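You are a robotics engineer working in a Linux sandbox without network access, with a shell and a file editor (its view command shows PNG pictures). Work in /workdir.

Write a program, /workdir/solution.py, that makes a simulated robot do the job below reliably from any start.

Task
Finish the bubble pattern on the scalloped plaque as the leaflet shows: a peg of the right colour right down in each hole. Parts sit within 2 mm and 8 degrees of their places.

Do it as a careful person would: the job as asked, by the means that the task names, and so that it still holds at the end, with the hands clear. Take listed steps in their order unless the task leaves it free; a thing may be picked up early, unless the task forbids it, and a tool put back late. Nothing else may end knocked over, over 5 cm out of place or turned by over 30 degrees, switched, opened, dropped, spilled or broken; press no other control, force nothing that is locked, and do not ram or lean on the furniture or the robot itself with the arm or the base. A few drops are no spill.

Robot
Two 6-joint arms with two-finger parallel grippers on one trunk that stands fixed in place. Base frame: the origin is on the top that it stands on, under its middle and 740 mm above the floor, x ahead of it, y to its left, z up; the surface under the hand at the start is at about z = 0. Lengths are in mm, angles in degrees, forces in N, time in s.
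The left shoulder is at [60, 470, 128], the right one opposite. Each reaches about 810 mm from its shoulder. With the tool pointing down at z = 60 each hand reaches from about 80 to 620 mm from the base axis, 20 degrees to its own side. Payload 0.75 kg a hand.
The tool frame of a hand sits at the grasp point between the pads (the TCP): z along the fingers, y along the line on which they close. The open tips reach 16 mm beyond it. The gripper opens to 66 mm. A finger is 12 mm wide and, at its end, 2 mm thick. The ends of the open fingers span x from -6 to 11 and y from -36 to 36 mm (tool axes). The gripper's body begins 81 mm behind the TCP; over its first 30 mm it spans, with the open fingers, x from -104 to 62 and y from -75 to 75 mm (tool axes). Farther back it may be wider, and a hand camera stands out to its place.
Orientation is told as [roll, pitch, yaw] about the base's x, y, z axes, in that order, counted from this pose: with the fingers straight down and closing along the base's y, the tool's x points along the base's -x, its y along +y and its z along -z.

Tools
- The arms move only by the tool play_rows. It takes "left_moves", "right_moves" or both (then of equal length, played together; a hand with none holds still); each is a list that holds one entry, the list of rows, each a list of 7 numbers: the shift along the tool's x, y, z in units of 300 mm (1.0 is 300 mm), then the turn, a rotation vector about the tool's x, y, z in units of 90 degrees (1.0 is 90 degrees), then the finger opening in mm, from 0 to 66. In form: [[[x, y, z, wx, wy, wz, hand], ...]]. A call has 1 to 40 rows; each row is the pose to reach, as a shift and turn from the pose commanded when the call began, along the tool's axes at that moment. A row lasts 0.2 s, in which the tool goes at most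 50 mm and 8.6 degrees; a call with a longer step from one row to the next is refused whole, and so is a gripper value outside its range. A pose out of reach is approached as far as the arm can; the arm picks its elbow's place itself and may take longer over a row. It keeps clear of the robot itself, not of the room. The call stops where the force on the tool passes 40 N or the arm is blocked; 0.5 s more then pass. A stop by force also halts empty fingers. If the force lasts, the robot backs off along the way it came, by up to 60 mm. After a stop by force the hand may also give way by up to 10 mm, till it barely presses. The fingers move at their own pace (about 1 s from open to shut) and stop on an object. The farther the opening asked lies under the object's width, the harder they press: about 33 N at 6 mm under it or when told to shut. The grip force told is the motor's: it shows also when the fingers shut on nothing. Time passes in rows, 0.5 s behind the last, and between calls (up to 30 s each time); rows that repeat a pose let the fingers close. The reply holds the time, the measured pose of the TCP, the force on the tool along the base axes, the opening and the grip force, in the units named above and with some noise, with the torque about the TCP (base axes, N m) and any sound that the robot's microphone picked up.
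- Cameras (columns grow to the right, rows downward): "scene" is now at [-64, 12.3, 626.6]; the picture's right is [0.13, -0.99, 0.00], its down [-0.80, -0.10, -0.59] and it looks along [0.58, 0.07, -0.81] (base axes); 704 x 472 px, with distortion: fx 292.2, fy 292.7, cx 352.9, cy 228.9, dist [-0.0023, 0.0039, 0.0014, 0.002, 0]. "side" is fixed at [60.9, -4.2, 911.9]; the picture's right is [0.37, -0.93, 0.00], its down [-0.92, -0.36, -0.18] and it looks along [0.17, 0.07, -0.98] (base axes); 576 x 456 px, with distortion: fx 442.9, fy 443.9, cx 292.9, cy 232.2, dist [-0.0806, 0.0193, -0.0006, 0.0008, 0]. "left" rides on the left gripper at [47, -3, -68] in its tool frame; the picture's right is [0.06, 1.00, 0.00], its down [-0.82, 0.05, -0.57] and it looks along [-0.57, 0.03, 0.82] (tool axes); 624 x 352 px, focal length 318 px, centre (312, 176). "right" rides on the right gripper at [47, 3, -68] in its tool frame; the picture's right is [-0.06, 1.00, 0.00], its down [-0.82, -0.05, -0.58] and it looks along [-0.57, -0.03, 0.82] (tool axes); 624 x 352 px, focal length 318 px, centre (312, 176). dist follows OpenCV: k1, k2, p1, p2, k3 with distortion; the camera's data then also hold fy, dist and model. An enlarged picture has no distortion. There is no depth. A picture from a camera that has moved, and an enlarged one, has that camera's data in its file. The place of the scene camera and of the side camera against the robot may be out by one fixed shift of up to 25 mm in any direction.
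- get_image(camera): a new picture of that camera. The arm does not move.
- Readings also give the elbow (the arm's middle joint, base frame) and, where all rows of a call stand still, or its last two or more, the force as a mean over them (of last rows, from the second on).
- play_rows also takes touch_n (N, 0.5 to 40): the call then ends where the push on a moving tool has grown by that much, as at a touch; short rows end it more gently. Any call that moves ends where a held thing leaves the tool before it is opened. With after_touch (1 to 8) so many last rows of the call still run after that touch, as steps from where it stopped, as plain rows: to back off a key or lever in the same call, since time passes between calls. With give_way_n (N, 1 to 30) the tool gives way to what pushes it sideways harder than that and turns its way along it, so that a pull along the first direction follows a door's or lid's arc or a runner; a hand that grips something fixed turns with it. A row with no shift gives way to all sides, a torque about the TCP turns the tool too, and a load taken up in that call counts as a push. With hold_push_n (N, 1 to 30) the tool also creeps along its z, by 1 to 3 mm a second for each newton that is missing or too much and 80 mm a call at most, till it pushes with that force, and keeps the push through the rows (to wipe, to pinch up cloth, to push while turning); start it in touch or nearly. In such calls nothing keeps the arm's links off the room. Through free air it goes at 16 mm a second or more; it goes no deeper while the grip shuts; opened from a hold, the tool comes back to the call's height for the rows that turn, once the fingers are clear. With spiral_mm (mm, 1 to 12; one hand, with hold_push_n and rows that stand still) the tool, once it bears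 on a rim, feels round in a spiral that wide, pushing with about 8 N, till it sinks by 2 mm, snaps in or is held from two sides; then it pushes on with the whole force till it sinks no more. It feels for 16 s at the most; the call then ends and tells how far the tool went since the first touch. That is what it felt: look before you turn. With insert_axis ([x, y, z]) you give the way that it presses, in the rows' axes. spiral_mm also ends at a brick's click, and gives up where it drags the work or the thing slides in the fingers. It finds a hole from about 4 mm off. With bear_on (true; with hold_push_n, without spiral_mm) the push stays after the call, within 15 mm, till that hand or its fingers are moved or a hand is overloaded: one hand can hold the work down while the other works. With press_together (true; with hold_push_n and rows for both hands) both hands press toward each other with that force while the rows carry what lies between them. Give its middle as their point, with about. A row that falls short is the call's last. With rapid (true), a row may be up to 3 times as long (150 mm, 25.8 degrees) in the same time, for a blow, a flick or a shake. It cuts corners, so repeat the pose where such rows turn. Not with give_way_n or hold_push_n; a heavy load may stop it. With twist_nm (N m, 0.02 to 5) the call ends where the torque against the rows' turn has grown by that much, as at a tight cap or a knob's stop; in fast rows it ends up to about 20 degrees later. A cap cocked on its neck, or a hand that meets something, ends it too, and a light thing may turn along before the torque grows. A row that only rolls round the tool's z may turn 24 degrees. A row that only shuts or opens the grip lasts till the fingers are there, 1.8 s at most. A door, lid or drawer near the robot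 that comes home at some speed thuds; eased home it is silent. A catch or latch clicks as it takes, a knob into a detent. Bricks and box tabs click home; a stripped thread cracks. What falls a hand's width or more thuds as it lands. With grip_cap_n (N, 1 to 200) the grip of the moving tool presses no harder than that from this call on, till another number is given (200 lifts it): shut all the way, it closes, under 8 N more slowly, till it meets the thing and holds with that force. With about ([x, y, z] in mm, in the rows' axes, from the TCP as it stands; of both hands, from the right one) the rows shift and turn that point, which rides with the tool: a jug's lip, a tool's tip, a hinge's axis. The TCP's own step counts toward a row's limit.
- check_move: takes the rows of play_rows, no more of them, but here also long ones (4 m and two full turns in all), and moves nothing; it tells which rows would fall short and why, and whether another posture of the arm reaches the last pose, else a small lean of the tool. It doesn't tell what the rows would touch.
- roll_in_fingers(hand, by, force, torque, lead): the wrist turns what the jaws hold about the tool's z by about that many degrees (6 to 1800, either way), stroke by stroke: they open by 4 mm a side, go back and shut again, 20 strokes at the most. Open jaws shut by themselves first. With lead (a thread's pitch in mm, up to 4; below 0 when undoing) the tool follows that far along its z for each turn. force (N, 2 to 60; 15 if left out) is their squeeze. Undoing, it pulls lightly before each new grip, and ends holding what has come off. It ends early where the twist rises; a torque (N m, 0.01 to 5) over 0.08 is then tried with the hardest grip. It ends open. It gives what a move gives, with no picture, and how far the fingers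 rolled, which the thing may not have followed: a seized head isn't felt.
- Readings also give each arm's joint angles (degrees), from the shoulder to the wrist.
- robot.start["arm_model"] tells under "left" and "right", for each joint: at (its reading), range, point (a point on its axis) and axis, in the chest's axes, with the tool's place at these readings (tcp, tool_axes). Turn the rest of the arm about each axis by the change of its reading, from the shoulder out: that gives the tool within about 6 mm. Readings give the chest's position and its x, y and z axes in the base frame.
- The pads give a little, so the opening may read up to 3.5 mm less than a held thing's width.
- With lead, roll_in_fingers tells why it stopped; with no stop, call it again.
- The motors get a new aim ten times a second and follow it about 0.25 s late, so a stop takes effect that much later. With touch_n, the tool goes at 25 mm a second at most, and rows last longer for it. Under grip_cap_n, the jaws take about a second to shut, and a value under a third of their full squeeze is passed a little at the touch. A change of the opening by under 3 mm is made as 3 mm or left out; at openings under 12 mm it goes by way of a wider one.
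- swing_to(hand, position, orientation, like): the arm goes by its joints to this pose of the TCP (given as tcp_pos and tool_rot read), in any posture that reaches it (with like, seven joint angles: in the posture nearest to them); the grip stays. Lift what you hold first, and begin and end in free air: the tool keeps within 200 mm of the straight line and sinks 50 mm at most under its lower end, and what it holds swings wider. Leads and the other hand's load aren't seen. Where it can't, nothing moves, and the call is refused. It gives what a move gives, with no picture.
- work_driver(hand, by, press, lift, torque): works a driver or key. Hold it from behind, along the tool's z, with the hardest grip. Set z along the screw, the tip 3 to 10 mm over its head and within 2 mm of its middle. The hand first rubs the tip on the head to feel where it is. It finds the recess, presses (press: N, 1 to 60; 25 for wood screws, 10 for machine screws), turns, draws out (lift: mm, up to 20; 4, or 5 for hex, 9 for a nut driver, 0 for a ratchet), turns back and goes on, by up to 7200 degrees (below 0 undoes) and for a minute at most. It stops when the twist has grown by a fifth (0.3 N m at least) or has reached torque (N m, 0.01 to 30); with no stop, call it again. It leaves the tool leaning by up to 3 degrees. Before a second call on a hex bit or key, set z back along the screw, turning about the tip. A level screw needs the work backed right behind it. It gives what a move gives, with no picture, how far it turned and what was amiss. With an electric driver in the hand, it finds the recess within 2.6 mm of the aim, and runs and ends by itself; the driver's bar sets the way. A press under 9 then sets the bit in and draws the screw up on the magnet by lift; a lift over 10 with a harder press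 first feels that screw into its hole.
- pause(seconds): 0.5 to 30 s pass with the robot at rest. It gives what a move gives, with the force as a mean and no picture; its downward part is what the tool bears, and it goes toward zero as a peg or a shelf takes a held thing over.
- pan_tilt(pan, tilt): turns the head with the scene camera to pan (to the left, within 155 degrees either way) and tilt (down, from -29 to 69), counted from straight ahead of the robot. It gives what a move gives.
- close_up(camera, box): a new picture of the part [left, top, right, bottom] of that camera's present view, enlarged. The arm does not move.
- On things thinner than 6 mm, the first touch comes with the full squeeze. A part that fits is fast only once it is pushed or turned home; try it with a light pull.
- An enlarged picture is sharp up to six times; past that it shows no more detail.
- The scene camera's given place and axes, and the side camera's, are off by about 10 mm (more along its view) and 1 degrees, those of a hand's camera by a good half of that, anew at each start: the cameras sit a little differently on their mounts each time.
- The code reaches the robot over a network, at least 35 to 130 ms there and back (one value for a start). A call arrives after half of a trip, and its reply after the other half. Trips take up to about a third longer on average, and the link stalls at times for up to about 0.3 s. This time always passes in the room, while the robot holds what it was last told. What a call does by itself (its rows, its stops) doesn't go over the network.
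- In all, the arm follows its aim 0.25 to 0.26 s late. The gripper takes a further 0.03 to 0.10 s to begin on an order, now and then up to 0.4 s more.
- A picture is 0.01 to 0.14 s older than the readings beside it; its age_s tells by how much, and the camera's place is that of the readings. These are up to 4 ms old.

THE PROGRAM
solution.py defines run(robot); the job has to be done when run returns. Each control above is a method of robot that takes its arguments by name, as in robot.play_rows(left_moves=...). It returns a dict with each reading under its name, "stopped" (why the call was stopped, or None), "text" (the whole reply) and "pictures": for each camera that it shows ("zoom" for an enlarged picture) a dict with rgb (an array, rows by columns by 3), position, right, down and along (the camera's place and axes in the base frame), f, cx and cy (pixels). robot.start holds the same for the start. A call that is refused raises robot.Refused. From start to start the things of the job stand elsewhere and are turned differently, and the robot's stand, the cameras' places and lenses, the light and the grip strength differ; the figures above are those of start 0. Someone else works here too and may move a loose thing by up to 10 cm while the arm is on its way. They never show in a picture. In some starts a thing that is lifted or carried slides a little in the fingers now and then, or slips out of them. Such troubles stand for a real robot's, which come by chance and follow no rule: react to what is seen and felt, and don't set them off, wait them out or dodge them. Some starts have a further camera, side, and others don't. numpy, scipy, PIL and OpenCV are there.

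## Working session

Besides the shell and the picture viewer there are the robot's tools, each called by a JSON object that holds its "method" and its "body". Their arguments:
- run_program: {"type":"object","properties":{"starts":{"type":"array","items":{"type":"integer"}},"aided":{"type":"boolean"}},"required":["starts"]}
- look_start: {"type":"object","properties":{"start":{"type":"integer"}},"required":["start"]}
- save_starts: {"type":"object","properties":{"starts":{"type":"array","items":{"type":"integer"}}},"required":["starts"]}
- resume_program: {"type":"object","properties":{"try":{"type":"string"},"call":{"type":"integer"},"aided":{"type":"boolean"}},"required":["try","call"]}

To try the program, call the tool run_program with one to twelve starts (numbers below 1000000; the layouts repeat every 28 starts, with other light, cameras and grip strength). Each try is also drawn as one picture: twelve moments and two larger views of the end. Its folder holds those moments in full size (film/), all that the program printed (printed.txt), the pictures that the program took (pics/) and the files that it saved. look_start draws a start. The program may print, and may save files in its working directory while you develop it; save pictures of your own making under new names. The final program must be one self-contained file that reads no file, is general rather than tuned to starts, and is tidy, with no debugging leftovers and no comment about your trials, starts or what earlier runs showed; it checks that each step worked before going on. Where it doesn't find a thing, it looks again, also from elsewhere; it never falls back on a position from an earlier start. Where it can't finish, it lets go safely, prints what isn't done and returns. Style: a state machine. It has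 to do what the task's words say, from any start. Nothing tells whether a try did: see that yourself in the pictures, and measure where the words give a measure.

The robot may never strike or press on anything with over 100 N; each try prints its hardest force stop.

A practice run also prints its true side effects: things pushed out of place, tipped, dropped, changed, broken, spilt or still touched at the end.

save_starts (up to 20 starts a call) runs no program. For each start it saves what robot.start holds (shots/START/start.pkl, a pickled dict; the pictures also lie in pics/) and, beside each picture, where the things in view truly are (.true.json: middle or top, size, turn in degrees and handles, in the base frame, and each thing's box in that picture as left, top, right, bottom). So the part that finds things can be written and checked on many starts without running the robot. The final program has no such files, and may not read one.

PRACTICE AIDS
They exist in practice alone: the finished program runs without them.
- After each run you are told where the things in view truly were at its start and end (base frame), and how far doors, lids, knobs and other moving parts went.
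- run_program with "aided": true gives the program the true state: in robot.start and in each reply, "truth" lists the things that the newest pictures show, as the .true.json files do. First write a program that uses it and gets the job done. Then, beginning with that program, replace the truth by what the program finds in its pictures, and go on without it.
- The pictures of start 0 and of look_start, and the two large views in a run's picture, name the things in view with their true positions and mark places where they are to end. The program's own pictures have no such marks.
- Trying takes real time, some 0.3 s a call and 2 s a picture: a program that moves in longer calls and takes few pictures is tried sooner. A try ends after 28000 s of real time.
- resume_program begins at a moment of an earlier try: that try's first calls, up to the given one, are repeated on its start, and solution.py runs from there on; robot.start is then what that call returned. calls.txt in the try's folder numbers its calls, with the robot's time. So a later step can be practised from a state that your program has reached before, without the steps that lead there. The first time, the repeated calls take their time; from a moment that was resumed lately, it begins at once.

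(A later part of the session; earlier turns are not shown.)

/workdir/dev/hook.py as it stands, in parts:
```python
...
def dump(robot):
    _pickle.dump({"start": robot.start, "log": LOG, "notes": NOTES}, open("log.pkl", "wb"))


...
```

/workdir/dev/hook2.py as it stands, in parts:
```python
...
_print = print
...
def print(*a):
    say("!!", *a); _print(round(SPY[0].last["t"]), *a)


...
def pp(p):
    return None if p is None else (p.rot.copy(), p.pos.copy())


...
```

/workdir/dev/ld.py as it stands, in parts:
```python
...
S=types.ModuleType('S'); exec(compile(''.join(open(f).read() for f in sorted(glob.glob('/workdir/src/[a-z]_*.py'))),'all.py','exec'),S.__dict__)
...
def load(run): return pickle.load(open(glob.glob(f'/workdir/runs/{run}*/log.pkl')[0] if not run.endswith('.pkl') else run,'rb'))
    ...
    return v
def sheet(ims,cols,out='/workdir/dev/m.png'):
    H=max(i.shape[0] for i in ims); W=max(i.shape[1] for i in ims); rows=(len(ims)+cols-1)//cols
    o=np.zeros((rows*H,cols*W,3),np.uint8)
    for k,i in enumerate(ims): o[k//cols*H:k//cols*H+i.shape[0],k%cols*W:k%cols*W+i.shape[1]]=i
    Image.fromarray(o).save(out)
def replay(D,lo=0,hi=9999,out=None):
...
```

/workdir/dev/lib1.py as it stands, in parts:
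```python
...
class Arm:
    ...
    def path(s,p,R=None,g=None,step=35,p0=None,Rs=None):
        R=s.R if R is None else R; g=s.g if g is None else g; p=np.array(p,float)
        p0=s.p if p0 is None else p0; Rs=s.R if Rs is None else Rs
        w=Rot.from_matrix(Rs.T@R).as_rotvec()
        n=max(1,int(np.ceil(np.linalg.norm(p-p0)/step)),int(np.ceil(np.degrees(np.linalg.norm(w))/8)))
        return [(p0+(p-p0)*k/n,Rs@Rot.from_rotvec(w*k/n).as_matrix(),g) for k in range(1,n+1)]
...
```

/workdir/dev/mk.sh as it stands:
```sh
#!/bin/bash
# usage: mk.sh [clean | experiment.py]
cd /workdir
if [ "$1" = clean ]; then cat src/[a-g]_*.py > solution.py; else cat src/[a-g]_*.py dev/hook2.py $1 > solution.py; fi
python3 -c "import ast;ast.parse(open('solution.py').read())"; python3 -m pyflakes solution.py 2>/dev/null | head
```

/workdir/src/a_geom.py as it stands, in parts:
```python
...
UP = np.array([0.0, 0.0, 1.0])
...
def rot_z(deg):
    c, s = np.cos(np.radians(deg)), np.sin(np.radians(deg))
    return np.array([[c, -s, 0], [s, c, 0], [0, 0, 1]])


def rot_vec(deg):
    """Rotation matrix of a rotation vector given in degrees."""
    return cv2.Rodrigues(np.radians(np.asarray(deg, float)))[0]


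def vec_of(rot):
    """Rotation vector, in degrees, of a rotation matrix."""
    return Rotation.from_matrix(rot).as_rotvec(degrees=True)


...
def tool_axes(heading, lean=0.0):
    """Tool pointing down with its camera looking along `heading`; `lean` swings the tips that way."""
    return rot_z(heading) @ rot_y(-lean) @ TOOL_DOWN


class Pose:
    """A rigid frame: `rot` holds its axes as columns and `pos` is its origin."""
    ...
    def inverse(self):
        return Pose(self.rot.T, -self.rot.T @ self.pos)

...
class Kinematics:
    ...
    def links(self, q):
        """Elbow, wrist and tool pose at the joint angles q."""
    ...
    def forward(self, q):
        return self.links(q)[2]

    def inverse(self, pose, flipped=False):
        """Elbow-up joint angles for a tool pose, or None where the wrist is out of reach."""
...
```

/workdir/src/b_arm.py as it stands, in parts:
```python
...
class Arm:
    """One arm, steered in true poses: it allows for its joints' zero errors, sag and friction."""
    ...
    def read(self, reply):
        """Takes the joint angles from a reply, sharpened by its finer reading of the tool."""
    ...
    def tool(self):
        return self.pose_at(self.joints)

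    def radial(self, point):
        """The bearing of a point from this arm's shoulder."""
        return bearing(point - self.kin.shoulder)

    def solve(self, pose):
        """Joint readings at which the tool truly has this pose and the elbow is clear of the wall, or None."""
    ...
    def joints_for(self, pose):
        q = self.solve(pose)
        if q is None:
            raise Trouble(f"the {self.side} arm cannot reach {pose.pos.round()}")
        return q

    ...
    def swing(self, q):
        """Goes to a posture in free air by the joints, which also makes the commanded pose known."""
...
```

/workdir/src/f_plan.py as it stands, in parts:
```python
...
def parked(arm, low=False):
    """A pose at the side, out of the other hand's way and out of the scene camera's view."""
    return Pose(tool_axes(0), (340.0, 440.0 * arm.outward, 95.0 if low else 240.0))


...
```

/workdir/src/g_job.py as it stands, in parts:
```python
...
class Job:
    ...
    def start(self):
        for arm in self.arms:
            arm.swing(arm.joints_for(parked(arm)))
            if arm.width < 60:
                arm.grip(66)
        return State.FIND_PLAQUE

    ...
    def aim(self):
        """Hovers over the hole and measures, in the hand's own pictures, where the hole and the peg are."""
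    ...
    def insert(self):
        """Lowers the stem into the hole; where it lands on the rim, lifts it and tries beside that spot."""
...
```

```bash
cd /workdir && python3 - <<'EOF'
import sys; sys.path.insert(0,'/workdir/dev')
from ld import *
D=load('021_start0')
replay(D,308,332); print(); replay(D,338,350)
D=load('020_start13'); print(); replay(D,286,296); print(); replay(D,337,353)
EOF
```

```text
308 r 18 q [66. 49. 44.  0. 82.  4.] dcmd [ 16.    22.07 -39.31   0.06  13.76   6.51] moved [ 16.22  20.99 -40.57   0.01  14.42   6.71] lag [-0.05  0.58 -0.02 -0.04  0.36 -0.04]
311 r 5 q [66. 54. 36.  0. 88.  4.] dcmd [ 0.18  5.32 -9.04  0.01  6.27  0.11] moved [ 0.    5.07 -7.7   0.    5.61  0.01] lag [-0.23  0.33  1.31 -0.05 -0.29 -0.14]
312 r 4 q [66. 57. 31.  0. 92.  4.] dcmd [ 0.12  3.26 -5.01  0.    3.42  0.01] moved [ 0.15  3.27 -4.98  0.02  3.57  0.09] lag [-0.2   0.35  1.35 -0.04 -0.14 -0.06]
313 r 4 q [66. 58. 31.  0. 92.  4.] dcmd [ 0.06 -0.55 -0.44  0.02  0.39  0.09] moved [ 0.04  0.73 -0.53 -0.01  0.11  0.01] lag [-0.22  1.63  1.26 -0.06 -0.41 -0.14]
314 r 2 q [66. 58. 31.  0. 91.  4.] dcmd [ 0.    1.91 -0.65 -0.01 -0.08  0.01] moved [-0.02  0.14 -0.25 -0.01 -0.27 -0.  ] lag [-0.24 -0.15  1.66 -0.07 -0.6  -0.15]
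315 r 3 q [66. 59. 29.  0. 93.  4.] dcmd [-0.06 -0.45 -1.16 -0.01  1.02 -0.  ] moved [ 0.02  0.34 -1.77  0.01  1.66  0.08] lag [-0.16  0.64  1.06 -0.05  0.04 -0.07]
316 r 5 q [66. 54. 36.  0. 88.  4.] dcmd [-0.49 -5.96  8.33  0.01 -5.09  0.08] moved [-0.   -4.21  7.26 -0.   -4.67 -0.01] lag [ 0.32  2.39 -0.   -0.06  0.45 -0.16]
317 r 4 q [66. 57. 32.  0. 91.  4.] dcmd [ 0.08  5.1  -6.12 -0.    3.72 -0.01] moved [-0.01  2.6  -3.81  0.1   2.37  0.13] lag [ 0.23 -0.1   2.31  0.04 -0.9  -0.02]
318 r 4 q [66. 58. 30.  0. 92.  4.] dcmd [ 0.46 -0.62 -0.35 -0.02  0.33  0.13] moved [ 0.02  1.38 -2.38 -0.09  1.34  0.01] lag [-0.21  1.89  0.28 -0.03  0.11 -0.14]
319 r 3 q [66. 58. 30.  0. 92.  4.] dcmd [-0.03  1.82 -2.63  0.03  1.63  0.01] moved [ 0.    0.05 -0.06  0.    0.35 -0.03] lag [-0.18  0.13  2.85 -0.05 -1.17 -0.18]
320 r 4 q [66. 55. 34.  0. 89.  4.] dcmd [-0.56 -5.46  7.44  0.   -5.04 -0.03] moved [-0.12 -3.15  4.61  0.18 -3.6   0.09] lag [ 0.27  2.43  0.03  0.13  0.27 -0.06]
321 r 4 q [66. 58. 29.  0. 92.  4.] dcmd [ 0.54  5.58 -7.05 -0.03  4.44  0.09] moved [ 0.04  3.18 -5.08 -0.08  3.53  0.12] lag [-0.23  0.02  2.    0.07 -0.64 -0.03]
322 r 4 q [66. 59. 28.  0. 93.  4.] dcmd [ 0.06 -0.79 -0.12 -0.    0.16  0.12] moved [ 0.06  0.89 -1.11 -0.01  0.4  -0.01] lag [-0.23  1.7   1.01  0.06 -0.4  -0.16]
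323 r 3 q [66. 59. 27.  0. 94.  4.] dcmd [-0.05  1.77 -2.3   0.12  1.43 -0.01] moved [ 0.03  0.12 -0.8   0.01  0.77  0.01] lag [-0.14  0.05  2.51 -0.04 -1.06 -0.14]
324 r 5 q [66. 54. 37.  0. 88.  4.] dcmd [-0.5  -8.27 12.78 -0.09 -7.61 -0.7 ] moved [-0.08 -5.6   9.82 -0.03 -5.96 -0.1 ] lag [ 0.28  2.71 -0.45  0.03  0.59  0.46]
325 r 4 q [66. 56. 33.  0. 90.  4.] dcmd [ 0.54  5.26 -6.37 -0.02  4.07  0.23] moved [ 0.02  2.6  -3.92  0.01  2.78 -0.29] lag [-0.25  0.05  2.01  0.06 -0.7  -0.07]
326 r 4 q [66. 58. 32.  0. 91.  4.] dcmd [ 0.03  1.32  0.58 -0.   -0.21 -0.29] moved [ 0.04  1.4  -1.29  0.01  0.21 -0.02] lag [-0.23  0.13  0.14  0.07 -0.28  0.21]
327 r 1 q [66. 58. 33.  0. 91.  4.] dcmd [ 0.03 -2.51  0.49 -0.    0.57 -0.02] moved [ 0.02 -0.28  0.51 -0.08  0.49  0.01] lag [-0.23  2.36  0.15 -0.01 -0.36  0.23]
328 r 2 q [66. 58. 33.  0. 90.  4.] dcmd [-0.02  2.48  0.47  0.05 -1.53  0.01] moved [ 0.05  0.24  0.57 -0.04 -0.7  -0.09] lag [-0.17  0.12  0.25 -0.09  0.47  0.14]
329 r 2 q [66. 58. 33.  0. 90.  4.] dcmd [ 0.01  0.03  0.43 -0.04 -0.37 -0.09] moved [-0.01 -0.02  0.03  0.03 -0.01 -0.  ] lag [-0.19  0.07 -0.15 -0.03  0.82  0.22]
331 r 5 q [66. 58. 31.  0. 92.  4.] dcmd [-0.01  0.05 -5.19  0.03  4.48 -0.  ] moved [ 0.    0.39 -2.12 -0.02  1.99  0.  ] lag [-0.17  0.4   2.92 -0.08 -1.67  0.23]

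338 r 37 q [  67.   48.   48.    0.   81. -119.] dcmd [   2.97   31.08  -41.59   -0.05    6.57 -119.87] moved [   2.59   30.12  -41.58   -0.11    6.4  -119.73] lag [-0.13  0.73  0.06 -0.06  0.14  0.06]
340 r 10 q [  67.   47.   39.    0.   89. -119.] dcmd [-0.42 -2.59 -8.71 -0.01  7.95 -0.02] moved [-0.02 -0.75 -8.84 -0.02  8.64 -0.08] lag [ 0.27  2.57 -0.08 -0.07  0.83 -0.01]
343 r 7 q [  67.   51.   44.    0.   84. -119.] dcmd [ 0.68  5.48  4.95 -0.02 -4.08  0.48] moved [ 0.18  3.46  5.24  0.1  -4.93  0.11] lag [-0.22  0.55  0.22  0.04 -0.02 -0.37]
344 r 4 q [  67.   53.   40.    0.   87. -118.] dcmd [ 0.15  2.41 -5.06 -0.04  3.15  0.11] moved [ 0.14  2.27 -3.92 -0.02  2.61  0.19] lag [-0.23  0.41  1.36  0.07 -0.56 -0.29]
345 r 4 q [  67.   54.   40.    0.   87. -118.] dcmd [ 0.07  1.09  0.33 -0.02  0.26 -0.14] moved [ 0.06  0.85 -0.36 -0.18  0.4   0.02] lag [-0.24  0.17  0.67 -0.09 -0.42 -0.13]
346 r 2 q [  67.   55.   38.    0.   88. -118.] dcmd [-0.    0.08 -0.97 -0.04  0.04  0.02] moved [-0.01  0.87 -1.51 -0.    1.01  0.07] lag [-0.25  0.96  0.13 -0.06  0.54 -0.08]
347 r 3 q [  67.   54.   40.   -0.   87. -118.] dcmd [-0.01 -2.01  1.69 -0.   -0.82  0.07] moved [ 0.04 -0.37  1.25 -0.08 -0.96  0.01] lag [-0.19  2.6  -0.31 -0.14  0.4  -0.14]
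348 r 2 q [  67.   54.   40.   -0.   87. -118.] dcmd [ 0.01  0.07  0.31 -0.1  -0.44  0.01] moved [-0.02 -0.12  0.48 -0.02 -0.51 -0.  ] lag [-0.22  2.41 -0.14 -0.06  0.33 -0.16]

286 r 23 q [46. 50. 49. 36. 83. 69.] dcmd [-17.59   3.98   1.55  32.94 -35.39  66.36] moved [-17.19   3.61   1.34  33.   -35.55  66.11] lag [ 0.16  0.55  0.27 -0.11 -0.07 -0.12]
289 r 4 q [47. 54. 45. 35. 86. 71.] dcmd [ 1.09  3.87 -5.6  -0.85  3.31  3.01] moved [ 0.53  3.6  -4.39 -0.7   2.93  2.78] lag [-0.4   0.28  1.48  0.04 -0.45 -0.35]
290 r 4 q [47. 56. 42. 35. 88. 73.] dcmd [ 0.28  2.24 -3.07 -0.32  1.88  1.77] moved [ 0.4   2.33 -2.99 -0.62  1.79  1.8 ] lag [-0.28  0.36  1.57 -0.25 -0.55 -0.32]
291 r 4 q [47. 58. 40. 35. 89. 74.] dcmd [ 0.07  1.06  0.09 -0.02  0.08  0.6 ] moved [ 0.07  1.57 -1.58 -0.11  0.85  0.9 ] lag [-0.28  0.87 -0.1  -0.34  0.23 -0.03]
292 r 2 q [47. 57. 41. 35. 88. 74.] dcmd [-0.53 -1.76  0.23 -0.03 -0.24 -0.67] moved [-0.01 -0.07  0.48  0.04 -0.36 -0.28] lag [ 0.24  2.56  0.15 -0.27  0.11  0.36]
293 r 2 q [47. 57. 42. 35. 88. 73.] dcmd [ 0.02  0.14  0.2   0.02 -0.32 -0.25] moved [-0.01 -0.39  0.68  0.08 -0.64 -0.53] lag [ 0.21  2.03  0.63 -0.21 -0.21  0.08]
294 r 2 q [47. 58. 41. 35. 88. 73.] dcmd [-0.01  2.01 -0.95 -0.08 -0.33 -0.01] moved [-0.    0.58 -0.77 -0.03  0.47 -0.18] lag [ 0.22  0.6   0.81 -0.16  0.59 -0.1 ]

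337 r 22 q [64. 49. 48. -1. 53.  5.] dcmd [ 10.87  40.25 -68.18  -3.23  23.64   7.72] moved [ 10.87  39.02 -68.32  -3.2   23.22   7.8 ] lag [-0.14  0.3   0.84 -0.01 -0.41  0.07]
340 r 5 q [64. 53. 42. -1. 59.  4.] dcmd [ 0.2   3.65 -6.31 -0.09  5.45 -0.37] moved [-0.    3.87 -5.68 -0.    5.67 -0.09] lag [-0.34  0.52  1.47  0.08 -0.18  0.36]
341 r 4 q [64. 56. 38. -1. 63.  4.] dcmd [ 0.13  2.46 -4.16 -0.    3.15  0.22] moved [ 0.15  2.7  -4.82 -0.1   3.68 -0.01] lag [-0.31  0.76  0.8  -0.02  0.35  0.12]
342 r 3 q [64. 57. 37. -1. 63.  4.] dcmd [ 0.07  0.98 -0.41 -0.03  0.62 -0.01] moved [ 0.12  0.87 -0.87  0.01  0.25  0.  ] lag [-0.25  0.65  0.35  0.02 -0.03  0.14]
343 r 2 q [64. 57. 37. -1. 63.  4.] dcmd [-0.56  0.07  0.35 -0.05 -0.42  0.  ] moved [-0.   -0.01  0.11 -0.   -0.19  0.  ] lag [0.3  0.57 0.1  0.07 0.2  0.13]
344 r 3 q [64. 56. 35. -1. 64.  4.] dcmd [ 0.03 -2.04 -2.18 -0.11  1.52  0.  ] moved [ 0.01 -0.06 -1.71 -0.01  1.79 -0.1 ] lag [0.28 2.55 0.57 0.17 0.46 0.03]
345 r 5 q [64. 53. 41. -1. 60.  4.] dcmd [-0.18 -3.41  7.09  0.12 -4.96 -0.1 ] moved [-0.2  -3.28  6.13  0.01 -4.77 -0.21] lag [ 0.26  2.68 -0.39  0.06  0.65 -0.08]
346 r 4 q [64. 55. 38. -1. 62.  4.] dcmd [ 0.64  4.26 -4.61  0.01  2.97 -0.21] moved [ 0.13  2.12 -2.87 -0.09  2.25  0.02] lag [-0.25  0.54  1.36 -0.04 -0.07  0.15]
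347 r 4 q [64. 56. 37. -2. 63.  4.] dcmd [ 0.05  1.15 -0.31 -0.02  0.59  0.02] moved [ 0.08  1.17 -1.77 -0.03  0.75 -0.03] lag [-0.22  0.55 -0.11 -0.05  0.09  0.1 ]
348 r 3 q [64. 57. 37. -1. 62.  4.] dcmd [-0.54  0.08  0.33  0.04 -0.33 -0.03] moved [-0.04  0.07  0.41  0.21 -0.44 -0.18] lag [ 0.27  0.55 -0.03  0.12 -0.02 -0.05]
349 r 3 q [64. 57. 37. -1. 62.  4.] dcmd [ 0.    0.07  0.36 -0.06 -0.43  0.55] moved [-0.02  0.07  0.39  0.02 -0.49  0.02] lag [ 0.25  0.54  0.    0.2  -0.08 -0.57]
350 r 2 q [64. 57. 38. -1. 61.  4.] dcmd [-0.02  0.07  0.31  0.02 -0.35  0.02] moved [-0.01  0.07  0.34 -0.   -0.44 -0.  ] lag [ 0.26  0.54  0.04  0.18 -0.17 -0.59]
352 r 4 q [64. 56. 36. -2. 63.  4.] dcmd [-0.01 -2.35 -3.19 -0.    2.21 -0.34] moved [ 0.01 -0.79 -1.98 -0.31  2.02  0.17] lag [ 0.28  2.1   1.26 -0.12 -0.36 -0.09]
```

```bash
cd /workdir && cat > dev/p4.py <<'EOF'
import sys; sys.path.insert(0,'/workdir/dev')
from ld import *
D=load(sys.argv[1])
class Rb: start=D['start']
A={s:S.Arm(Rb,s) for s in('left','right')}
for i,d in enumerate(D['log']):
    if d['call']=='swing_to':
        a=A[d['args']['hand']]; a.aim=S.Pose(S.Rotation.from_euler('xyz',d['args']['orientation'],degrees=True).as_matrix()@S.TOOL_DOWN,d['args']['position'])
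    elif d['call']=='play_rows':
        s='left' if 'left_moves' in d['args'] else 'right'; a=A[s]; R=np.array(d['args'][s+'_moves'][0]); P=[a.aim@S.Pose(S.rot_vec(r[3:6]*90),r[:3]*300) for r in R]; a.aim=P[-1]
        if 'out of reach' in d['text'] or d['stopped']:
            print(i,d['text'][:900])
            for k,p in enumerate(P):
                q=a.kin.inverse(p); e,w,t=a.kin.links(q); print(k+1,q.round(),'tcp',t.pos.round(),'wrist',w.round(),'elbow',e.round(),'toolx',t.rot[:,0])
    if 't' in d:
        for x in A.values(): x.read(d)
        if d['call']=='play_rows' and ('out of reach' in d['text'] or d['stopped']):
            a.aim=a.kin.forward(a.joints)
            for x in A.values(): e,w,t=x.kin.links(x.joints); print('  end',x.side,x.joints.round(),'tcp',t.pos.round(),'wrist',w.round(),'elbow',e.round(),'toolx',t.rot[:,0])
EOF
python3 dev/p4.py 021_start12; python3 dev/p4.py 021_start0
```

```text
110 t: 223.2
left_tcp_pos: [331.5, 439.4, 241.7]
left_tool_rot: [-3.2, 2.0, 1.3]
left_wrist_force: [1.6, -0.6, 0.8]
left_torque: [-0.03, 0.0, -0.02]
left_gripper_width: 29.4
left_grasp_force: 0.2
left_joint angles: [4.0, -15.1, 0.0, 103.7, 3.4, 93.2, 5.4]
left_elbow: [39.1, 471.0, 433.0]
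right_tcp_pos: [87.4, -154.6, 75.1]
right_tool_rot: [-0.1, 33.5, 114.1]
right_wrist_force: [0.2, -8.8, -1.1]
right_torque: [0.18, 0.05, -0.09]
right_gripper_width: 19.3
right_grasp_force: 33.1
right_joint angles: [92.5, 19.4, 0.0, 100.4, -11.9, 91.7, -18.7]
right_elbow: [53.1, -314.1, 391.1]
right hand out of reach, approached as far as the arm can: row 15 (row 15: the arm would meet the robot's body; short by 20.0 mm and 1.0 degrees)
right joints allow a turn about the tool's z of: [190.0, 0.0]
chest position: [-0.1, -0.0, 127.9]
chest axes: [[1.0, 0.0, 0.0], [0.0, 1.0, 0.0], [0.0, 0.0, 1.0]]
head pan, tilt
1 [123.   1. 129.  -1.  85.  -2.] tcp [ -33. -320.   70.] wrist [ -98. -222.  231.] elbow [  24. -414.  426.] toolx [ 0.47 -0.66  0.59]
2 [123.  -0. 129.  -1.  88.  -3.] tcp [ -32. -320.   80.] wrist [ -98. -223.  241.] elbow [  29. -421.  428.] toolx [ 0.48 -0.65  0.59]
3 [119.   4. 125.  -2.  88.  -5.] tcp [ -27. -295.   77.] wrist [ -90. -195.  238.] elbow [  23. -402.  424.] toolx [ 0.46 -0.66  0.59]
4 [117.   5. 123.  -3.  88.  -6.] tcp [ -25. -285.   77.] wrist [ -87. -185.  239.] elbow [  22. -396.  422.] toolx [ 0.46 -0.67  0.59]
5 [114.   7. 119.  -4.  89.  -8.] tcp [ -18. -260.   78.] wrist [ -77. -161.  241.] elbow [  21. -382.  418.] toolx [ 0.45 -0.68  0.58]
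6 [112.   8. 117.  -4.  89.  -8.] tcp [ -14. -250.   78.] wrist [ -72. -151.  241.] elbow [  21. -376.  416.] toolx [ 0.44 -0.69  0.58]
7 [109.  11. 114.  -6.  90. -10.] tcp [  -4. -227.   78.] wrist [ -59. -128.  243.] elbow [  22. -362.  412.] toolx [ 0.43 -0.7   0.57]
8 [108.  12. 112.  -6.  90. -11.] tcp [   2. -217.   79.] wrist [ -53. -118.  243.] elbow [  24. -356.  409.] toolx [ 0.43 -0.71  0.56]
9 [104.   9. 114.  -8.  89. -13.] tcp [  27. -220.   82.] wrist [ -24. -122.  248.] elbow [  35. -365.  414.] toolx [ 0.4  -0.73  0.55]
10 [ 99.  12. 111.  -9.  89. -15.] tcp [  48. -203.   79.] wrist [  -0. -105.  246.] elbow [  41. -353.  410.] toolx [ 0.38 -0.75  0.55]
11 [ 99.  12. 111.  -9.  89. -15.] tcp [  49. -203.   79.] wrist [   1. -104.  246.] elbow [  41. -352.  410.] toolx [ 0.38 -0.75  0.55]
12 [ 96.  14. 108. -11.  90. -16.] tcp [  67. -185.   79.] wrist [ 21. -87. 247.] elbow [  47. -340.  405.] toolx [ 0.36 -0.76  0.54]
13 [ 94.  15. 106. -11.  90. -17.] tcp [  76. -178.   79.] wrist [ 29. -80. 247.] elbow [  49. -336.  403.] toolx [ 0.35 -0.76  0.54]
14 [ 93.  18. 101. -12.  92. -19.] tcp [  87. -154.   81.] wrist [ 41. -57. 249.] elbow [  53. -319.  394.] toolx [ 0.34 -0.77  0.54]
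15 [ 91.  22.  95. -13.  93. -20.] tcp [ 100. -133.   81.] wrist [ 55. -35. 250.] elbow [  58. -303.  384.] toolx [ 0.33 -0.78  0.54]
16 [ 89.  25.  89. -13.  95. -21.] tcp [ 114. -112.   81.] wrist [ 70. -15. 250.] elbow [  64. -288.  374.] toolx [ 0.32 -0.78  0.54]
17 [ 86.  27.  86. -15.  96. -23.] tcp [ 137. -102.   81.] wrist [ 94.  -4. 250.] elbow [  74. -280.  367.] toolx [ 0.3  -0.79  0.53]
18 [ 84.  29.  83. -15.  97. -24.] tcp [151. -97.  82.] wrist [109.   1. 250.] elbow [  80. -275.  363.] toolx [ 0.28 -0.8   0.53]
19 [ 81.  31.  80. -16.  97. -26.] tcp [176. -89.  82.] wrist [135.   9. 251.] elbow [  91. -269.  356.] toolx [ 0.26 -0.8   0.53]
20 [ 79.  32.  78. -17.  98. -27.] tcp [192. -86.  82.] wrist [151.  13. 251.] elbow [  99. -265.  351.] toolx [ 0.25 -0.81  0.53]
21 [ 76.  34.  74. -18.  99. -28.] tcp [217. -82.  82.] wrist [177.  18. 251.] elbow [ 111. -260.  344.] toolx [ 0.22 -0.82  0.53]
22 [ 75.  35.  72. -19.  99. -29.] tcp [234. -81.  83.] wrist [195.  19. 251.] elbow [ 119. -257.  339.] toolx [ 0.2  -0.82  0.53]
23 [ 72.  37.  69. -20. 100. -31.] tcp [259. -80.  83.] wrist [222.  21. 251.] elbow [ 131. -254.  332.] toolx [ 0.18 -0.83  0.53]
24 [ 70.  38.  67. -21. 101. -32.] tcp [273. -81.  83.] wrist [237.  21. 251.] elbow [ 138. -252.  328.] toolx [ 0.16 -0.83  0.54]
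25 [ 70.  38.  66. -21. 101. -32.] tcp [277. -81.  83.] wrist [240.  21. 251.] elbow [ 140. -252.  327.] toolx [ 0.16 -0.83  0.54]
26 [ 70.  39.  68. -21. 100. -32.] tcp [275. -85.  73.] wrist [240.  20. 240.] elbow [ 141. -250.  325.] toolx [ 0.16 -0.82  0.55]
27 [ 70.  39.  68. -21. 100. -31.] tcp [276. -85.  70.] wrist [240.  20. 237.] elbow [ 141. -250.  324.] toolx [ 0.15 -0.82  0.55]
28 [ 70.  39.  68. -20.  99. -31.] tcp [275. -85.  68.] wrist [240.  20. 235.] elbow [ 141. -249.  324.] toolx [ 0.16 -0.82  0.55]
29 [ 70.  39.  68. -20.  99. -31.] tcp [275. -85.  68.] wrist [240.  20. 234.] elbow [ 141. -249.  323.] toolx [ 0.16 -0.82  0.55]
  end left [  4. -15. 104.   3.  93.   5.] tcp [332. 439. 242.] wrist [338. 451. 441.] elbow [ 39. 471. 433.] toolx [-1.   -0.02  0.03]
  end right [ 92.  19. 100. -12.  92. -19.] tcp [  87. -155.   75.] wrist [ 42. -54. 242.] elbow [  53. -314.  391.] toolx [ 0.34 -0.76  0.55]
261 t: 480.2
left_tcp_pos: [331.6, 439.6, 242.6]
left_tool_rot: [-3.2, 2.0, 1.3]
left_wrist_force: [0.6, -0.3, -0.6]
left_torque: [-0.01, 0.03, -0.09]
left_gripper_width: 24.6
left_grasp_force: 0.1
left_joint angles: [3.9, -15.1, 0.0, 103.5, 3.4, 93.4, 5.4]
left_elbow: [39.0, 471.0, 433.0]
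right_tcp_pos: [41.1, -66.9, 84.1]
right_tool_rot: [19.2, -19.9, 40.8]
right_wrist_force: [1.8, -1.1, 0.9]
right_torque: [-0.11, -0.1, 0.11]
right_gripper_width: 66.0
right_grasp_force: 0.1
right_joint angles: [94.5, 0.6, 0.0, 123.0, -7.5, 29.4, 55.9]
right_elbow: [54.8, -408.0, 426.9]
right hand out of reach, approached as far as the arm can: row 22 (row 22: the arm would meet the robot's body; short by 7.0 mm and 3.0 degrees)
right joints allow a turn about the tool's z of: [10.0, -170.0]
chest position: [-0.1, -0.0, 127.9]
chest axes: [[1.0, 0.0, 0.0], [0.0, 1.0, 0.0], [0.0, 0.0, 1.0]]
head pan, tilt: [
1 [ 83.  17.  94.   2.  66. -60.] tcp [111. -39.  91.] wrist [115. -50. 291.] elbow [  79. -327.  398.] toolx [ 0.79 -0.62 -0.05]
2 [ 83.  14.  97.   1.  64. -51.] tcp [106. -43.  96.] wrist [107. -61. 295.] elbow [  75. -339.  404.] toolx [ 0.7  -0.72 -0.07]
3 [ 84.  14.  97.   1.  63. -48.] tcp [105. -43.  96.] wrist [105. -63. 295.] elbow [  74. -340.  405.] toolx [ 0.66 -0.74 -0.07]
4 [ 85.  13.  99.  -0.  60. -40.] tcp [101. -43.  96.] wrist [ 98. -69. 294.] elbow [  72. -345.  407.] toolx [ 0.57 -0.82 -0.1 ]
5 [ 85.  13. 100.  -0.  60. -37.] tcp [ 99. -43.  96.] wrist [ 96. -71. 294.] elbow [  71. -347.  408.] toolx [ 0.53 -0.84 -0.11]
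6 [ 86.  11. 102.  -1.  57. -29.] tcp [ 95. -43.  96.] wrist [ 89. -77. 293.] elbow [  69. -352.  410.] toolx [ 0.42 -0.89 -0.14]
7 [ 86.  11. 102.  -1.  56. -26.] tcp [ 93. -43.  96.] wrist [ 87. -79. 292.] elbow [  68. -354.  411.] toolx [ 0.39 -0.91 -0.15]
8 [ 87.  10. 104.  -2.  54. -17.] tcp [ 88. -43.  95.] wrist [ 80. -86. 291.] elbow [  66. -359.  413.] toolx [ 0.27 -0.94 -0.19]
9 [ 87.  10. 105.  -2.  53. -15.] tcp [ 87. -44.  95.] wrist [ 78. -88. 290.] elbow [  65. -361.  414.] toolx [ 0.23 -0.95 -0.21]
10 [ 88.   9. 107.  -3.  50.  -6.] tcp [ 82. -44.  95.] wrist [ 72. -95. 288.] elbow [  63. -366.  416.] toolx [ 0.11 -0.96 -0.25]
11 [ 88.   8. 107.  -3.  49.  -4.] tcp [ 80. -44.  95.] wrist [ 70. -97. 287.] elbow [  63. -368.  416.] toolx [ 0.07 -0.96 -0.26]
12 [ 89.   7. 109.  -4.  47.   5.] tcp [ 75. -45.  95.] wrist [  64. -104.  285.] elbow [  61. -373.  418.] toolx [-0.05 -0.95 -0.3 ]
13 [ 90.   7. 110.  -4.  46.   7.] tcp [ 73. -46.  95.] wrist [  62. -107.  284.] elbow [  61. -375.  419.] toolx [-0.09 -0.95 -0.31]
14 [ 91.   4. 114.  -5.  42.  16.] tcp [ 67. -58.  94.] wrist [  57. -125.  281.] elbow [  59. -389.  423.] toolx [-0.2  -0.92 -0.34]
15 [ 91.   3. 116.  -5.  41.  19.] tcp [ 65. -62.  93.] wrist [  55. -131.  280.] elbow [  59. -395.  424.] toolx [-0.24 -0.91 -0.35]
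16 [ 92.   2. 118.  -6.  38.  27.] tcp [ 60. -64.  93.] wrist [  50. -139.  278.] elbow [  58. -400.  426.] toolx [-0.36 -0.86 -0.37]
17 [ 92.   2. 118.  -6.  38.  30.] tcp [ 58. -64.  93.] wrist [  48. -142.  277.] elbow [  58. -402.  426.] toolx [-0.39 -0.84 -0.37]
18 [ 93.   1. 120.  -7.  35.  38.] tcp [ 52. -66.  92.] wrist [  43. -150.  274.] elbow [  57. -407.  427.] toolx [-0.5  -0.78 -0.38]
19 [ 93.   0. 121.  -7.  34.  41.] tcp [ 50. -67.  92.] wrist [  42. -152.  273.] elbow [  56. -409.  428.] toolx [-0.53 -0.76 -0.38]
20 [ 94.  -1. 123.  -8.  31.  49.] tcp [ 44. -69.  92.] wrist [  37. -161.  269.] elbow [  56. -414.  429.] toolx [-0.63 -0.68 -0.37]
21 [ 94.  -1. 123.  -8.  30.  52.] tcp [ 42. -70.  92.] wrist [  36. -163.  268.] elbow [  56. -416.  429.] toolx [-0.66 -0.66 -0.37]
22 [ 95.   1. 122.  -8.  28.  60.] tcp [ 35. -56.  90.] wrist [  31. -155.  264.] elbow [  54. -406.  427.] toolx [-0.75 -0.57 -0.34]
23 [ 96.   1. 122.  -8.  27.  62.] tcp [ 33. -54.  90.] wrist [  29. -155.  263.] elbow [  54. -405.  427.] toolx [-0.77 -0.55 -0.33]
24 [ 96.  -1. 125.  -9.  24.  70.] tcp [ 27. -62.  92.] wrist [  26. -168.  261.] elbow [  54. -415.  429.] toolx [-0.84 -0.46 -0.29]
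25 [ 97.  -1. 126.  -9.  23.  73.] tcp [ 24. -63.  92.] wrist [  25. -171.  260.] elbow [  54. -417.  429.] toolx [-0.86 -0.43 -0.27]
26 [ 97.   1. 126. -10.  21.  74.] tcp [ 25. -64.  75.] wrist [  25. -169.  245.] elbow [  52. -405.  427.] toolx [-0.86 -0.43 -0.27]
27 [ 97.   2. 127. -10.  20.  75.] tcp [ 25. -64.  70.] wrist [  25. -169.  240.] elbow [  52. -402.  426.] toolx [-0.86 -0.43 -0.27]
28 [ 97.   2. 127. -10.  20.  75.] tcp [ 25. -64.  67.] wrist [  25. -169.  237.] elbow [  52. -400.  426.] toolx [-0.86 -0.43 -0.27]
29 [ 97.   2. 127. -11.  19.  75.] tcp [ 25. -64.  66.] wrist [  25. -169.  235.] elbow [  52. -399.  425.] toolx [-0.86 -0.43 -0.27]
30 [ 97.   2. 127. -11.  19.  75.] tcp [ 25. -64.  66.] wrist [  25. -169.  235.] elbow [  52. -399.  425.] toolx [-0.86 -0.43 -0.27]
  end left [  4. -15. 103.   3.  93.   5.] tcp [332. 440. 243.] wrist [338. 451. 442.] elbow [ 39. 471. 433.] toolx [-1.   -0.02  0.04]
  end right [ 94.   1. 123.  -7.  29.  56.] tcp [ 41. -67.  84.] wrist [  35. -159.  261.] elbow [  55. -408.  427.] toolx [-0.71 -0.61 -0.34]
383 t: 722.6
left_tcp_pos: [246.8, 62.4, 102.5]
left_tool_rot: [0.2, 26.9, -61.5]
left_wrist_force: [5.7, -12.4, 0.0]
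left_torque: [0.02, 0.14, -0.06]
left_gripper_width: 22.3
left_grasp_force: 32.8
left_joint angles: [64.8, 40.8, 0.0, 56.1, 1.3, 110.1, 3.4]
left_elbow: [163.0, 252.0, 316.1]
right_tcp_pos: [185.3, -22.0, 131.5]
right_tool_rot: [-10.3, -26.0, 51.8]
right_wrist_force: [-1.0, -0.3, -5.1]
right_torque: [0.11, -0.03, 0.0]
right_gripper_width: 65.5
right_grasp_force: 0.1
right_joint angles: [83.8, 12.3, 0.0, 97.3, -27.1, 56.5, 46.7]
right_elbow: [73.0, -349.0, 409.1]
right hand out of reach, approached as far as the arm can: row 7 (row 7: the arm would meet the other arm; short by 10.0 mm and 3.0 degrees)
right joints allow a turn about the tool's z of: [10.0, -220.0]
chest position: [-0.0, -0.0, 128.2]
chest axes: [[1.0, 0.0, 0.0], [0.0, 1.0, 0.0], [0.0, 0.0, 1.0]]
head pan, tilt
1 [ 92.  16.  98. -47.  50.  79.] tcp [158.  23. 134.] wrist [ 49. -57. 281.] elbow [  56. -332.  401.] toolx [-0.57 -0.46 -0.68]
2 [ 89.  13.  98. -41.  51.  71.] tcp [170.  10. 144.] wrist [ 66. -63. 298.] elbow [  62. -342.  406.] toolx [-0.58 -0.51 -0.63]
3 [ 88.  13.  98. -38.  52.  66.] tcp [175.   5. 144.] wrist [ 74. -64. 302.] elbow [  64. -345.  407.] toolx [-0.58 -0.55 -0.6 ]
4 [ 86.  12.  97. -34.  53.  57.] tcp [181.  -6. 143.] wrist [ 88. -67. 309.] elbow [  68. -349.  409.] toolx [-0.57 -0.61 -0.55]
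5 [ 85.  12.  97. -31.  54.  53.] tcp [184. -11. 143.] wrist [ 95. -69. 312.] elbow [  70. -351.  410.] toolx [-0.56 -0.64 -0.52]
6 [ 83.  10.  96. -26.  57.  45.] tcp [189. -21. 152.] wrist [108. -73. 327.] elbow [  74. -358.  413.] toolx [-0.55 -0.7  -0.46]
7 [ 82.  10.  95. -23.  59.  40.] tcp [191. -26. 157.] wrist [116. -75. 336.] elbow [  75. -362.  414.] toolx [-0.54 -0.72 -0.43]
8 [ 80.   7.  99. -18.  60.  32.] tcp [191. -53. 151.] wrist [128. -94. 336.] elbow [  77. -377.  419.] toolx [-0.51 -0.78 -0.35]
9 [ 79.   6. 100. -17.  60.  30.] tcp [191. -57. 150.] wrist [131. -97. 337.] elbow [  77. -380.  420.] toolx [-0.51 -0.79 -0.33]
10 [ 77.   3. 103. -12.  61.  22.] tcp [190. -79. 149.] wrist [ 143. -115.  340.] elbow [  78. -395.  424.] toolx [-0.47 -0.84 -0.27]
11 [ 76.   3. 104. -11.  61.  20.] tcp [190. -83. 149.] wrist [ 145. -119.  340.] elbow [  77. -398.  425.] toolx [-0.46 -0.85 -0.26]
12 [ 74.   1. 109.  -6.  59.  12.] tcp [ 188. -102.  135.] wrist [ 157. -138.  329.] elbow [  78. -409.  427.] toolx [-0.41 -0.88 -0.22]
13 [ 73.   0. 109.  -6.  58.  10.] tcp [ 187. -106.  132.] wrist [ 159. -141.  327.] elbow [  78. -411.  428.] toolx [-0.4  -0.89 -0.22]
14 [ 71.  -0. 110.  -1.  59.   2.] tcp [ 188. -113.  131.] wrist [ 173. -148.  327.] elbow [  79. -415.  428.] toolx [-0.35 -0.92 -0.19]
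15 [ 70.  -0. 110.   0.  59.  -0.] tcp [ 188. -114.  131.] wrist [ 177. -150.  327.] elbow [  80. -415.  429.] toolx [-0.34 -0.92 -0.19]
16 [ 67.  -1. 111.   5.  60.  -8.] tcp [ 189. -119.  130.] wrist [ 190. -158.  326.] elbow [  82. -418.  429.] toolx [-0.28 -0.94 -0.19]
17 [ 67.  -1. 111.   7.  60. -11.] tcp [ 190. -120.  130.] wrist [ 194. -160.  326.] elbow [  82. -419.  429.] toolx [-0.27 -0.94 -0.19]
18 [ 64.  -1. 112.  11.  60. -19.] tcp [ 191. -124.  129.] wrist [ 207. -169.  323.] elbow [  84. -421.  429.] toolx [-0.22 -0.95 -0.21]
19 [ 63.  -1. 112.  13.  60. -21.] tcp [ 192. -124.  129.] wrist [ 210. -171.  322.] elbow [  84. -422.  429.] toolx [-0.2  -0.96 -0.21]
20 [ 61.  -1. 113.  17.  59. -29.] tcp [ 194. -126.  128.] wrist [ 223. -181.  318.] elbow [  86. -424.  429.] toolx [-0.15 -0.96 -0.25]
21 [ 60.  -1. 113.  19.  59. -32.] tcp [ 195. -127.  128.] wrist [ 226. -183.  317.] elbow [  87. -424.  429.] toolx [-0.14 -0.95 -0.26]
22 [ 57.  -1. 114.  24.  59. -40.] tcp [ 198. -127.  127.] wrist [ 237. -193.  312.] elbow [  89. -425.  429.] toolx [-0.09 -0.94 -0.32]
23 [ 57.  -1. 115.  25.  58. -43.] tcp [ 199. -128.  127.] wrist [ 240. -196.  310.] elbow [  89. -426.  429.] toolx [-0.08 -0.94 -0.33]
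24 [ 54.  -0. 116.  30.  58. -51.] tcp [ 203. -128.  119.] wrist [ 253. -203.  297.] elbow [  95. -422.  428.] toolx [-0.04 -0.93 -0.38]
25 [ 53.   0. 116.  31.  57. -54.] tcp [ 205. -128.  119.] wrist [ 256. -207.  295.] elbow [  96. -422.  428.] toolx [-0.03 -0.92 -0.4 ]
26 [ 51.   0. 118.  36.  57. -62.] tcp [ 210. -128.  118.] wrist [ 265. -217.  288.] elbow [  98. -423.  428.] toolx [ 0.   -0.89 -0.46]
27 [ 50.   0. 118.  38.  56. -66.] tcp [ 213. -128.  117.] wrist [ 269. -221.  285.] elbow [ 100. -423.  428.] toolx [ 0.02 -0.87 -0.49]
28 [ 48.   3. 116.  43.  55. -74.] tcp [ 228. -113.  121.] wrist [ 284. -220.  281.] elbow [ 109. -415.  425.] toolx [ 0.06 -0.82 -0.57]
29 [ 48.   3. 116.  45.  55. -77.] tcp [ 232. -110.  121.] wrist [ 288. -220.  278.] elbow [ 112. -413.  424.] toolx [ 0.07 -0.81 -0.59]
30 [ 46.   6. 115.  50.  54. -85.] tcp [ 246. -100.  120.] wrist [ 301. -221.  269.] elbow [ 122. -407.  421.] toolx [ 0.1  -0.75 -0.65]
31 [ 45.   6. 115.  52.  54. -88.] tcp [251. -97. 120.] wrist [ 306. -222.  265.] elbow [ 125. -404.  420.] toolx [ 0.12 -0.73 -0.67]
32 [ 44.   9. 114.  57.  53. -96.] tcp [267. -88. 119.] wrist [ 319. -224.  256.] elbow [ 135. -399.  416.] toolx [ 0.15 -0.67 -0.72]
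33 [  43.   10.  113.   59.   53. -100.] tcp [274. -85. 118.] wrist [ 324. -225.  252.] elbow [ 139. -396.  414.] toolx [ 0.17 -0.65 -0.74]
34 [  42.   10.  115.   63.   52. -106.] tcp [278. -89. 113.] wrist [ 327. -234.  241.] elbow [ 143. -397.  413.] toolx [ 0.19 -0.61 -0.77]
35 [  41.   10.  116.   65.   52. -110.] tcp [283. -89. 113.] wrist [ 329. -238.  238.] elbow [ 145. -397.  413.] toolx [ 0.2  -0.59 -0.78]
36 [  40.   10.  116.   67.   52. -112.] tcp [286. -90. 112.] wrist [ 331. -241.  236.] elbow [ 146. -397.  413.] toolx [ 0.21 -0.58 -0.79]
37 [  40.   10.  116.   67.   52. -113.] tcp [287. -90. 112.] wrist [ 331. -242.  235.] elbow [ 146. -397.  412.] toolx [ 0.22 -0.57 -0.79]
38 [  40.   11.  116.   68.   52. -113.] tcp [288. -90. 112.] wrist [ 332. -243.  234.] elbow [ 147. -397.  412.] toolx [ 0.22 -0.57 -0.79]
39 [  40.   11.  116.   68.   52. -113.] tcp [288. -90. 112.] wrist [ 332. -243.  234.] elbow [ 147. -397.  412.] toolx [ 0.22 -0.57 -0.79]
40 [  40.   11.  116.   68.   52. -113.] tcp [288. -90. 112.] wrist [ 332. -243.  234.] elbow [ 147. -397.  412.] toolx [ 0.22 -0.57 -0.79]
  end left [ 65.  41.  56.   1. 110.   3.] tcp [247.  62. 103.] wrist [289. -18. 281.] elbow [163. 252. 316.] toolx [-0.43  0.78  0.45]
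  end right [ 84.  12.  97. -27.  56.  47.] tcp [185. -22. 132.] wrist [104. -68. 308.] elbow [  73. -349.  409.] toolx [-0.56 -0.71 -0.44]
```

```bash
cd /workdir && cat > dev/x_map.py <<'EOF'


def drive(job):
    import re
    job.start()
    rng = np.random.default_rng(0)
    L, R = job.arms
    data = []

    def probe(arm, a, b, kind):
        rows = []
        for p in (a, b):
            s = arm.aim.inverse() @ p
            rows.append([*(s.pos / 300), *(vec_of(s.rot) / 90), 40.0])
        try:
            r = job.robot._r.check_move(**{arm.side + "_moves": [np.array(rows, float).tolist()]})
        except job.robot.Refused as e:
            return
        data.append(dict(side=arm.side, a=pp(a), b=pp(b), text=r["text"], other=arm.partner.joints.copy(), kind=kind))

    for arm in (R, L):
        arm.swing(arm.joints_for(Pose(tool_axes(-60 * arm.outward), (250, 200 * arm.outward, 200))))
        n = 0
        while n < (260 if arm is R else 100):
            ang = rng.uniform(0, 130) * arm.outward
            z = rng.uniform(25, 130) if rng.random() < 0.8 else rng.uniform(130, 250)
            p = rot_z(ang)[:, 0] * 230 + UP * z
            lean = rot_z(rng.uniform(0, 360))[:, 0] * rng.uniform(0, 45)
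            rot = rot_vec(lean) @ tool_axes(arm.radial(p * 0.5) + rng.uniform(-150, 150))
            a, b = Pose(rot, p), Pose(rot, p * [0, 0, 1])
            if arm.solve(a) is None or arm.kin.inverse(b) is None: continue
            probe(arm, a, b, "body"); n += 1
        arm.swing(arm.joints_for(parked(arm)))
    for k in range(6):
        pose = Pose(tool_axes(L.radial(np.array([250, 50, 0])) + rng.uniform(-60, 60), rng.uniform(-35, 35)), (260, 70, 130))
        if k >= 4: pose = Pose(tool_axes(-80 + 20 * (k - 4), 60), (280, 20, 150))
        L.swing(L.joints_for(pose))
        R.swing(R.joints_for(Pose(tool_axes(70), (250, -220, 200))))
        n = 0
        while n < 45:
            p = np.array([rng.uniform(120, 400), -200, rng.uniform(80, 250)])
            rot = rot_vec(rot_z(rng.uniform(0, 360))[:, 0] * rng.uniform(0, 60)) @ tool_axes(R.radial(p) + rng.uniform(-150, 150))
            a, b = Pose(rot, p), Pose(rot, L.tool.pos + rng.uniform(-40, 40, 3) + UP * rng.uniform(0, 60))
            if R.solve(a) is None or R.solve(b) is None: continue
            probe(R, a, b, "arm"); n += 1
    _pickle.dump(data, open("map.pkl", "wb"))
    for d in data[:3] + data[-2:]: _print(d["text"][:500])
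EOF
dev/mk.sh dev/x_map.py
```

```text
(no output)
```

{"method": "run_program", "body": {"starts": [1], "aided": true}}

```text
start 1: the program ran to its end; ended at 98 s after 601 calls; force stops 0; side effects: none; picture: runs/022_start1/film.png
truly, at the start (base frame, mm): scalloped plaque middle [291.0, -27.0, 9.0], turned -92.0 degrees; blue bubble peg middle [251.0, 217.0, 20.0], turned -84.0 degrees; blue bubble peg middle [230.0, -364.0, 12.0], turned 122.0 degrees; blue bubble peg middle [343.0, 180.0, 20.0], turned -84.0 degrees; red bubble peg middle [295.0, 221.0, 19.0], turned -84.0 degrees; red bubble peg middle [335.0, -225.0, 19.0], turned -91.0 degrees; red bubble peg middle [387.0, 185.0, 19.0], turned -84.0 degrees; red bubble peg middle [290.0, -270.0, 19.0], turned -91.0 degrees; green bubble peg middle [299.0, 175.0, 20.0], turned -84.0 degrees; green bubble peg middle [248.0, -223.0, 20.0], turned -91.0 degrees; green bubble peg middle [379.0, -226.0, 20.0], turned -91.0 degrees; pink bubble peg middle [382.0, 230.0, 21.0], turned -84.0 degrees; pink bubble peg middle [145.0, -55.0, 13.0], turned -8.0 degrees; pink bubble peg middle [338.0, 226.0, 21.0], turned -84.0 degrees; yellow bubble peg middle [256.0, 171.0, 20.0], turned -84.0 degrees; drop holder middle [319.0, 201.0, 9.0], turned -84.0 degrees
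truly, at the end (base frame, mm): scalloped plaque middle [291.0, -27.0, 9.0], turned -92.0 degrees; blue bubble peg middle [251.0, 217.0, 20.0], turned -84.0 degrees; blue bubble peg middle [230.0, -364.0, 12.0], turned 122.0 degrees; blue bubble peg middle [343.0, 180.0, 20.0], turned -84.0 degrees; red bubble peg middle [295.0, 221.0, 19.0], turned -84.0 degrees; red bubble peg middle [335.0, -225.0, 19.0], turned -91.0 degrees; red bubble peg middle [387.0, 185.0, 19.0], turned -84.0 degrees; red bubble peg middle [290.0, -270.0, 19.0], turned -91.0 degrees; green bubble peg middle [299.0, 175.0, 20.0], turned -84.0 degrees; green bubble peg middle [248.0, -223.0, 20.0], turned -91.0 degrees; green bubble peg middle [379.0, -226.0, 20.0], turned -91.0 degrees; pink bubble peg middle [382.0, 230.0, 21.0], turned -84.0 degrees; pink bubble peg middle [145.0, -55.0, 13.0], turned -8.0 degrees; pink bubble peg middle [338.0, 226.0, 21.0], turned -84.0 degrees; yellow bubble peg middle [256.0, 171.0, 20.0], turned -84.0 degrees; yellow bubble peg middle [334.0, -271.0, 20.0], turned -91.0 degrees
92 Traceback (most recent call last):
  File "solution.py", line 1722, in run
    globals().get("drive", Job.run)(job)
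    ~~~~~~~~~~~~~~~~~~~~~~~~~~~~~~~^^^^^
  File "solution.py", line 1765, in drive
    L.swing(L.joints_for(pose))
            ~~~~~~~~~~~~^^^^^^
  File "solution.py", line 247, in joints_for
    raise Trouble(f"the {self.side} arm cannot reach {pose.pos.round()}")
<run_path>.Trouble: the left arm cannot reach [280.  20. 150.]

pecks 0 inspect 0 cpu 2 pics 0
```

```bash
cd /workdir && sed -i 's/tool_axes(-80 + 20 \* (k - 4), 60), (280, 20, 150))/tool_axes(-80 + 20 * (k - 4), 40), (280, 20, 150))/; s/        L.swing(L.joints_for(pose))/        _pickle.dump(data, open("map.pkl", "wb"))\n        if L.solve(pose) is None: continue\n        L.swing(L.joints_for(pose))/' dev/x_map.py && dev/mk.sh dev/x_map.py
```

```text
(no output)
```

{"method": "run_program", "body": {"starts": [1], "aided": true}}

```text
start 1: the program ran to its end; ended at 105 s after 648 calls; force stops 0; side effects: none; picture: runs/023_start1/film.png
truly, at the start (base frame, mm): scalloped plaque middle [291.0, -27.0, 9.0], turned -92.0 degrees; blue bubble peg middle [251.0, 217.0, 20.0], turned -84.0 degrees; blue bubble peg middle [230.0, -364.0, 12.0], turned 122.0 degrees; blue bubble peg middle [343.0, 180.0, 20.0], turned -84.0 degrees; red bubble peg middle [295.0, 221.0, 19.0], turned -84.0 degrees; red bubble peg middle [335.0, -225.0, 19.0], turned -91.0 degrees; red bubble peg middle [387.0, 185.0, 19.0], turned -84.0 degrees; red bubble peg middle [290.0, -270.0, 19.0], turned -91.0 degrees; green bubble peg middle [299.0, 175.0, 20.0], turned -84.0 degrees; green bubble peg middle [248.0, -223.0, 20.0], turned -91.0 degrees; green bubble peg middle [379.0, -226.0, 20.0], turned -91.0 degrees; pink bubble peg middle [382.0, 230.0, 21.0], turned -84.0 degrees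; pink bubble peg middle [145.0, -55.0, 13.0], turned -8.0 degrees; pink bubble peg middle [338.0, 226.0, 21.0], turned -84.0 degrees; yellow bubble peg middle [256.0, 171.0, 20.0], turned -84.0 degrees; drop holder middle [319.0, 201.0, 9.0], turned -84.0 degrees
truly, at the end (base frame, mm): scalloped plaque middle [291.0, -27.0, 9.0], turned -92.0 degrees; blue bubble peg middle [251.0, 217.0, 20.0], turned -84.0 degrees; blue bubble peg middle [230.0, -364.0, 12.0], turned 122.0 degrees; blue bubble peg middle [343.0, 180.0, 20.0], turned -84.0 degrees; red bubble peg middle [295.0, 221.0, 19.0], turned -84.0 degrees; red bubble peg middle [335.0, -225.0, 19.0], turned -91.0 degrees; red bubble peg middle [387.0, 185.0, 19.0], turned -84.0 degrees; red bubble peg middle [290.0, -270.0, 19.0], turned -91.0 degrees; green bubble peg middle [299.0, 175.0, 20.0], turned -84.0 degrees; green bubble peg middle [248.0, -223.0, 20.0], turned -91.0 degrees; green bubble peg middle [379.0, -226.0, 20.0], turned -91.0 degrees; pink bubble peg middle [382.0, 230.0, 21.0], turned -84.0 degrees; pink bubble peg middle [145.0, -55.0, 13.0], turned -8.0 degrees; pink bubble peg middle [338.0, 226.0, 21.0], turned -84.0 degrees; yellow bubble peg middle [256.0, 171.0, 20.0], turned -84.0 degrees; yellow bubble peg middle [334.0, -271.0, 20.0], turned -91.0 degrees
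right hand would fall short: row 2 (row 2: the arm would meet the robot's body; short by 57.0 mm and 0.0 degrees; no clear posture reaches the last pose from here)
right hand would fall short: row 2 (row 2: the arm would meet the robot's body; short by 98.0 mm and 0.0 degrees; no clear posture reaches the last pose from here)
right hand would fall short: row 2 (row 2: the arm would meet the robot's body; short by 21.0 mm and 0.0 degrees; another posture of the arm reaches the last pose)
right hand would fall short: row 2 (row 2: the arm would meet the other arm; short by 46.0 mm and 0.0 degrees; no clear posture reaches the last pose from here; it does with the tool turned by [3.0, -15.0, 1.0] degrees about the base axes)
every row is in reach
pecks 0 inspect 0 cpu 2 pics 0
```

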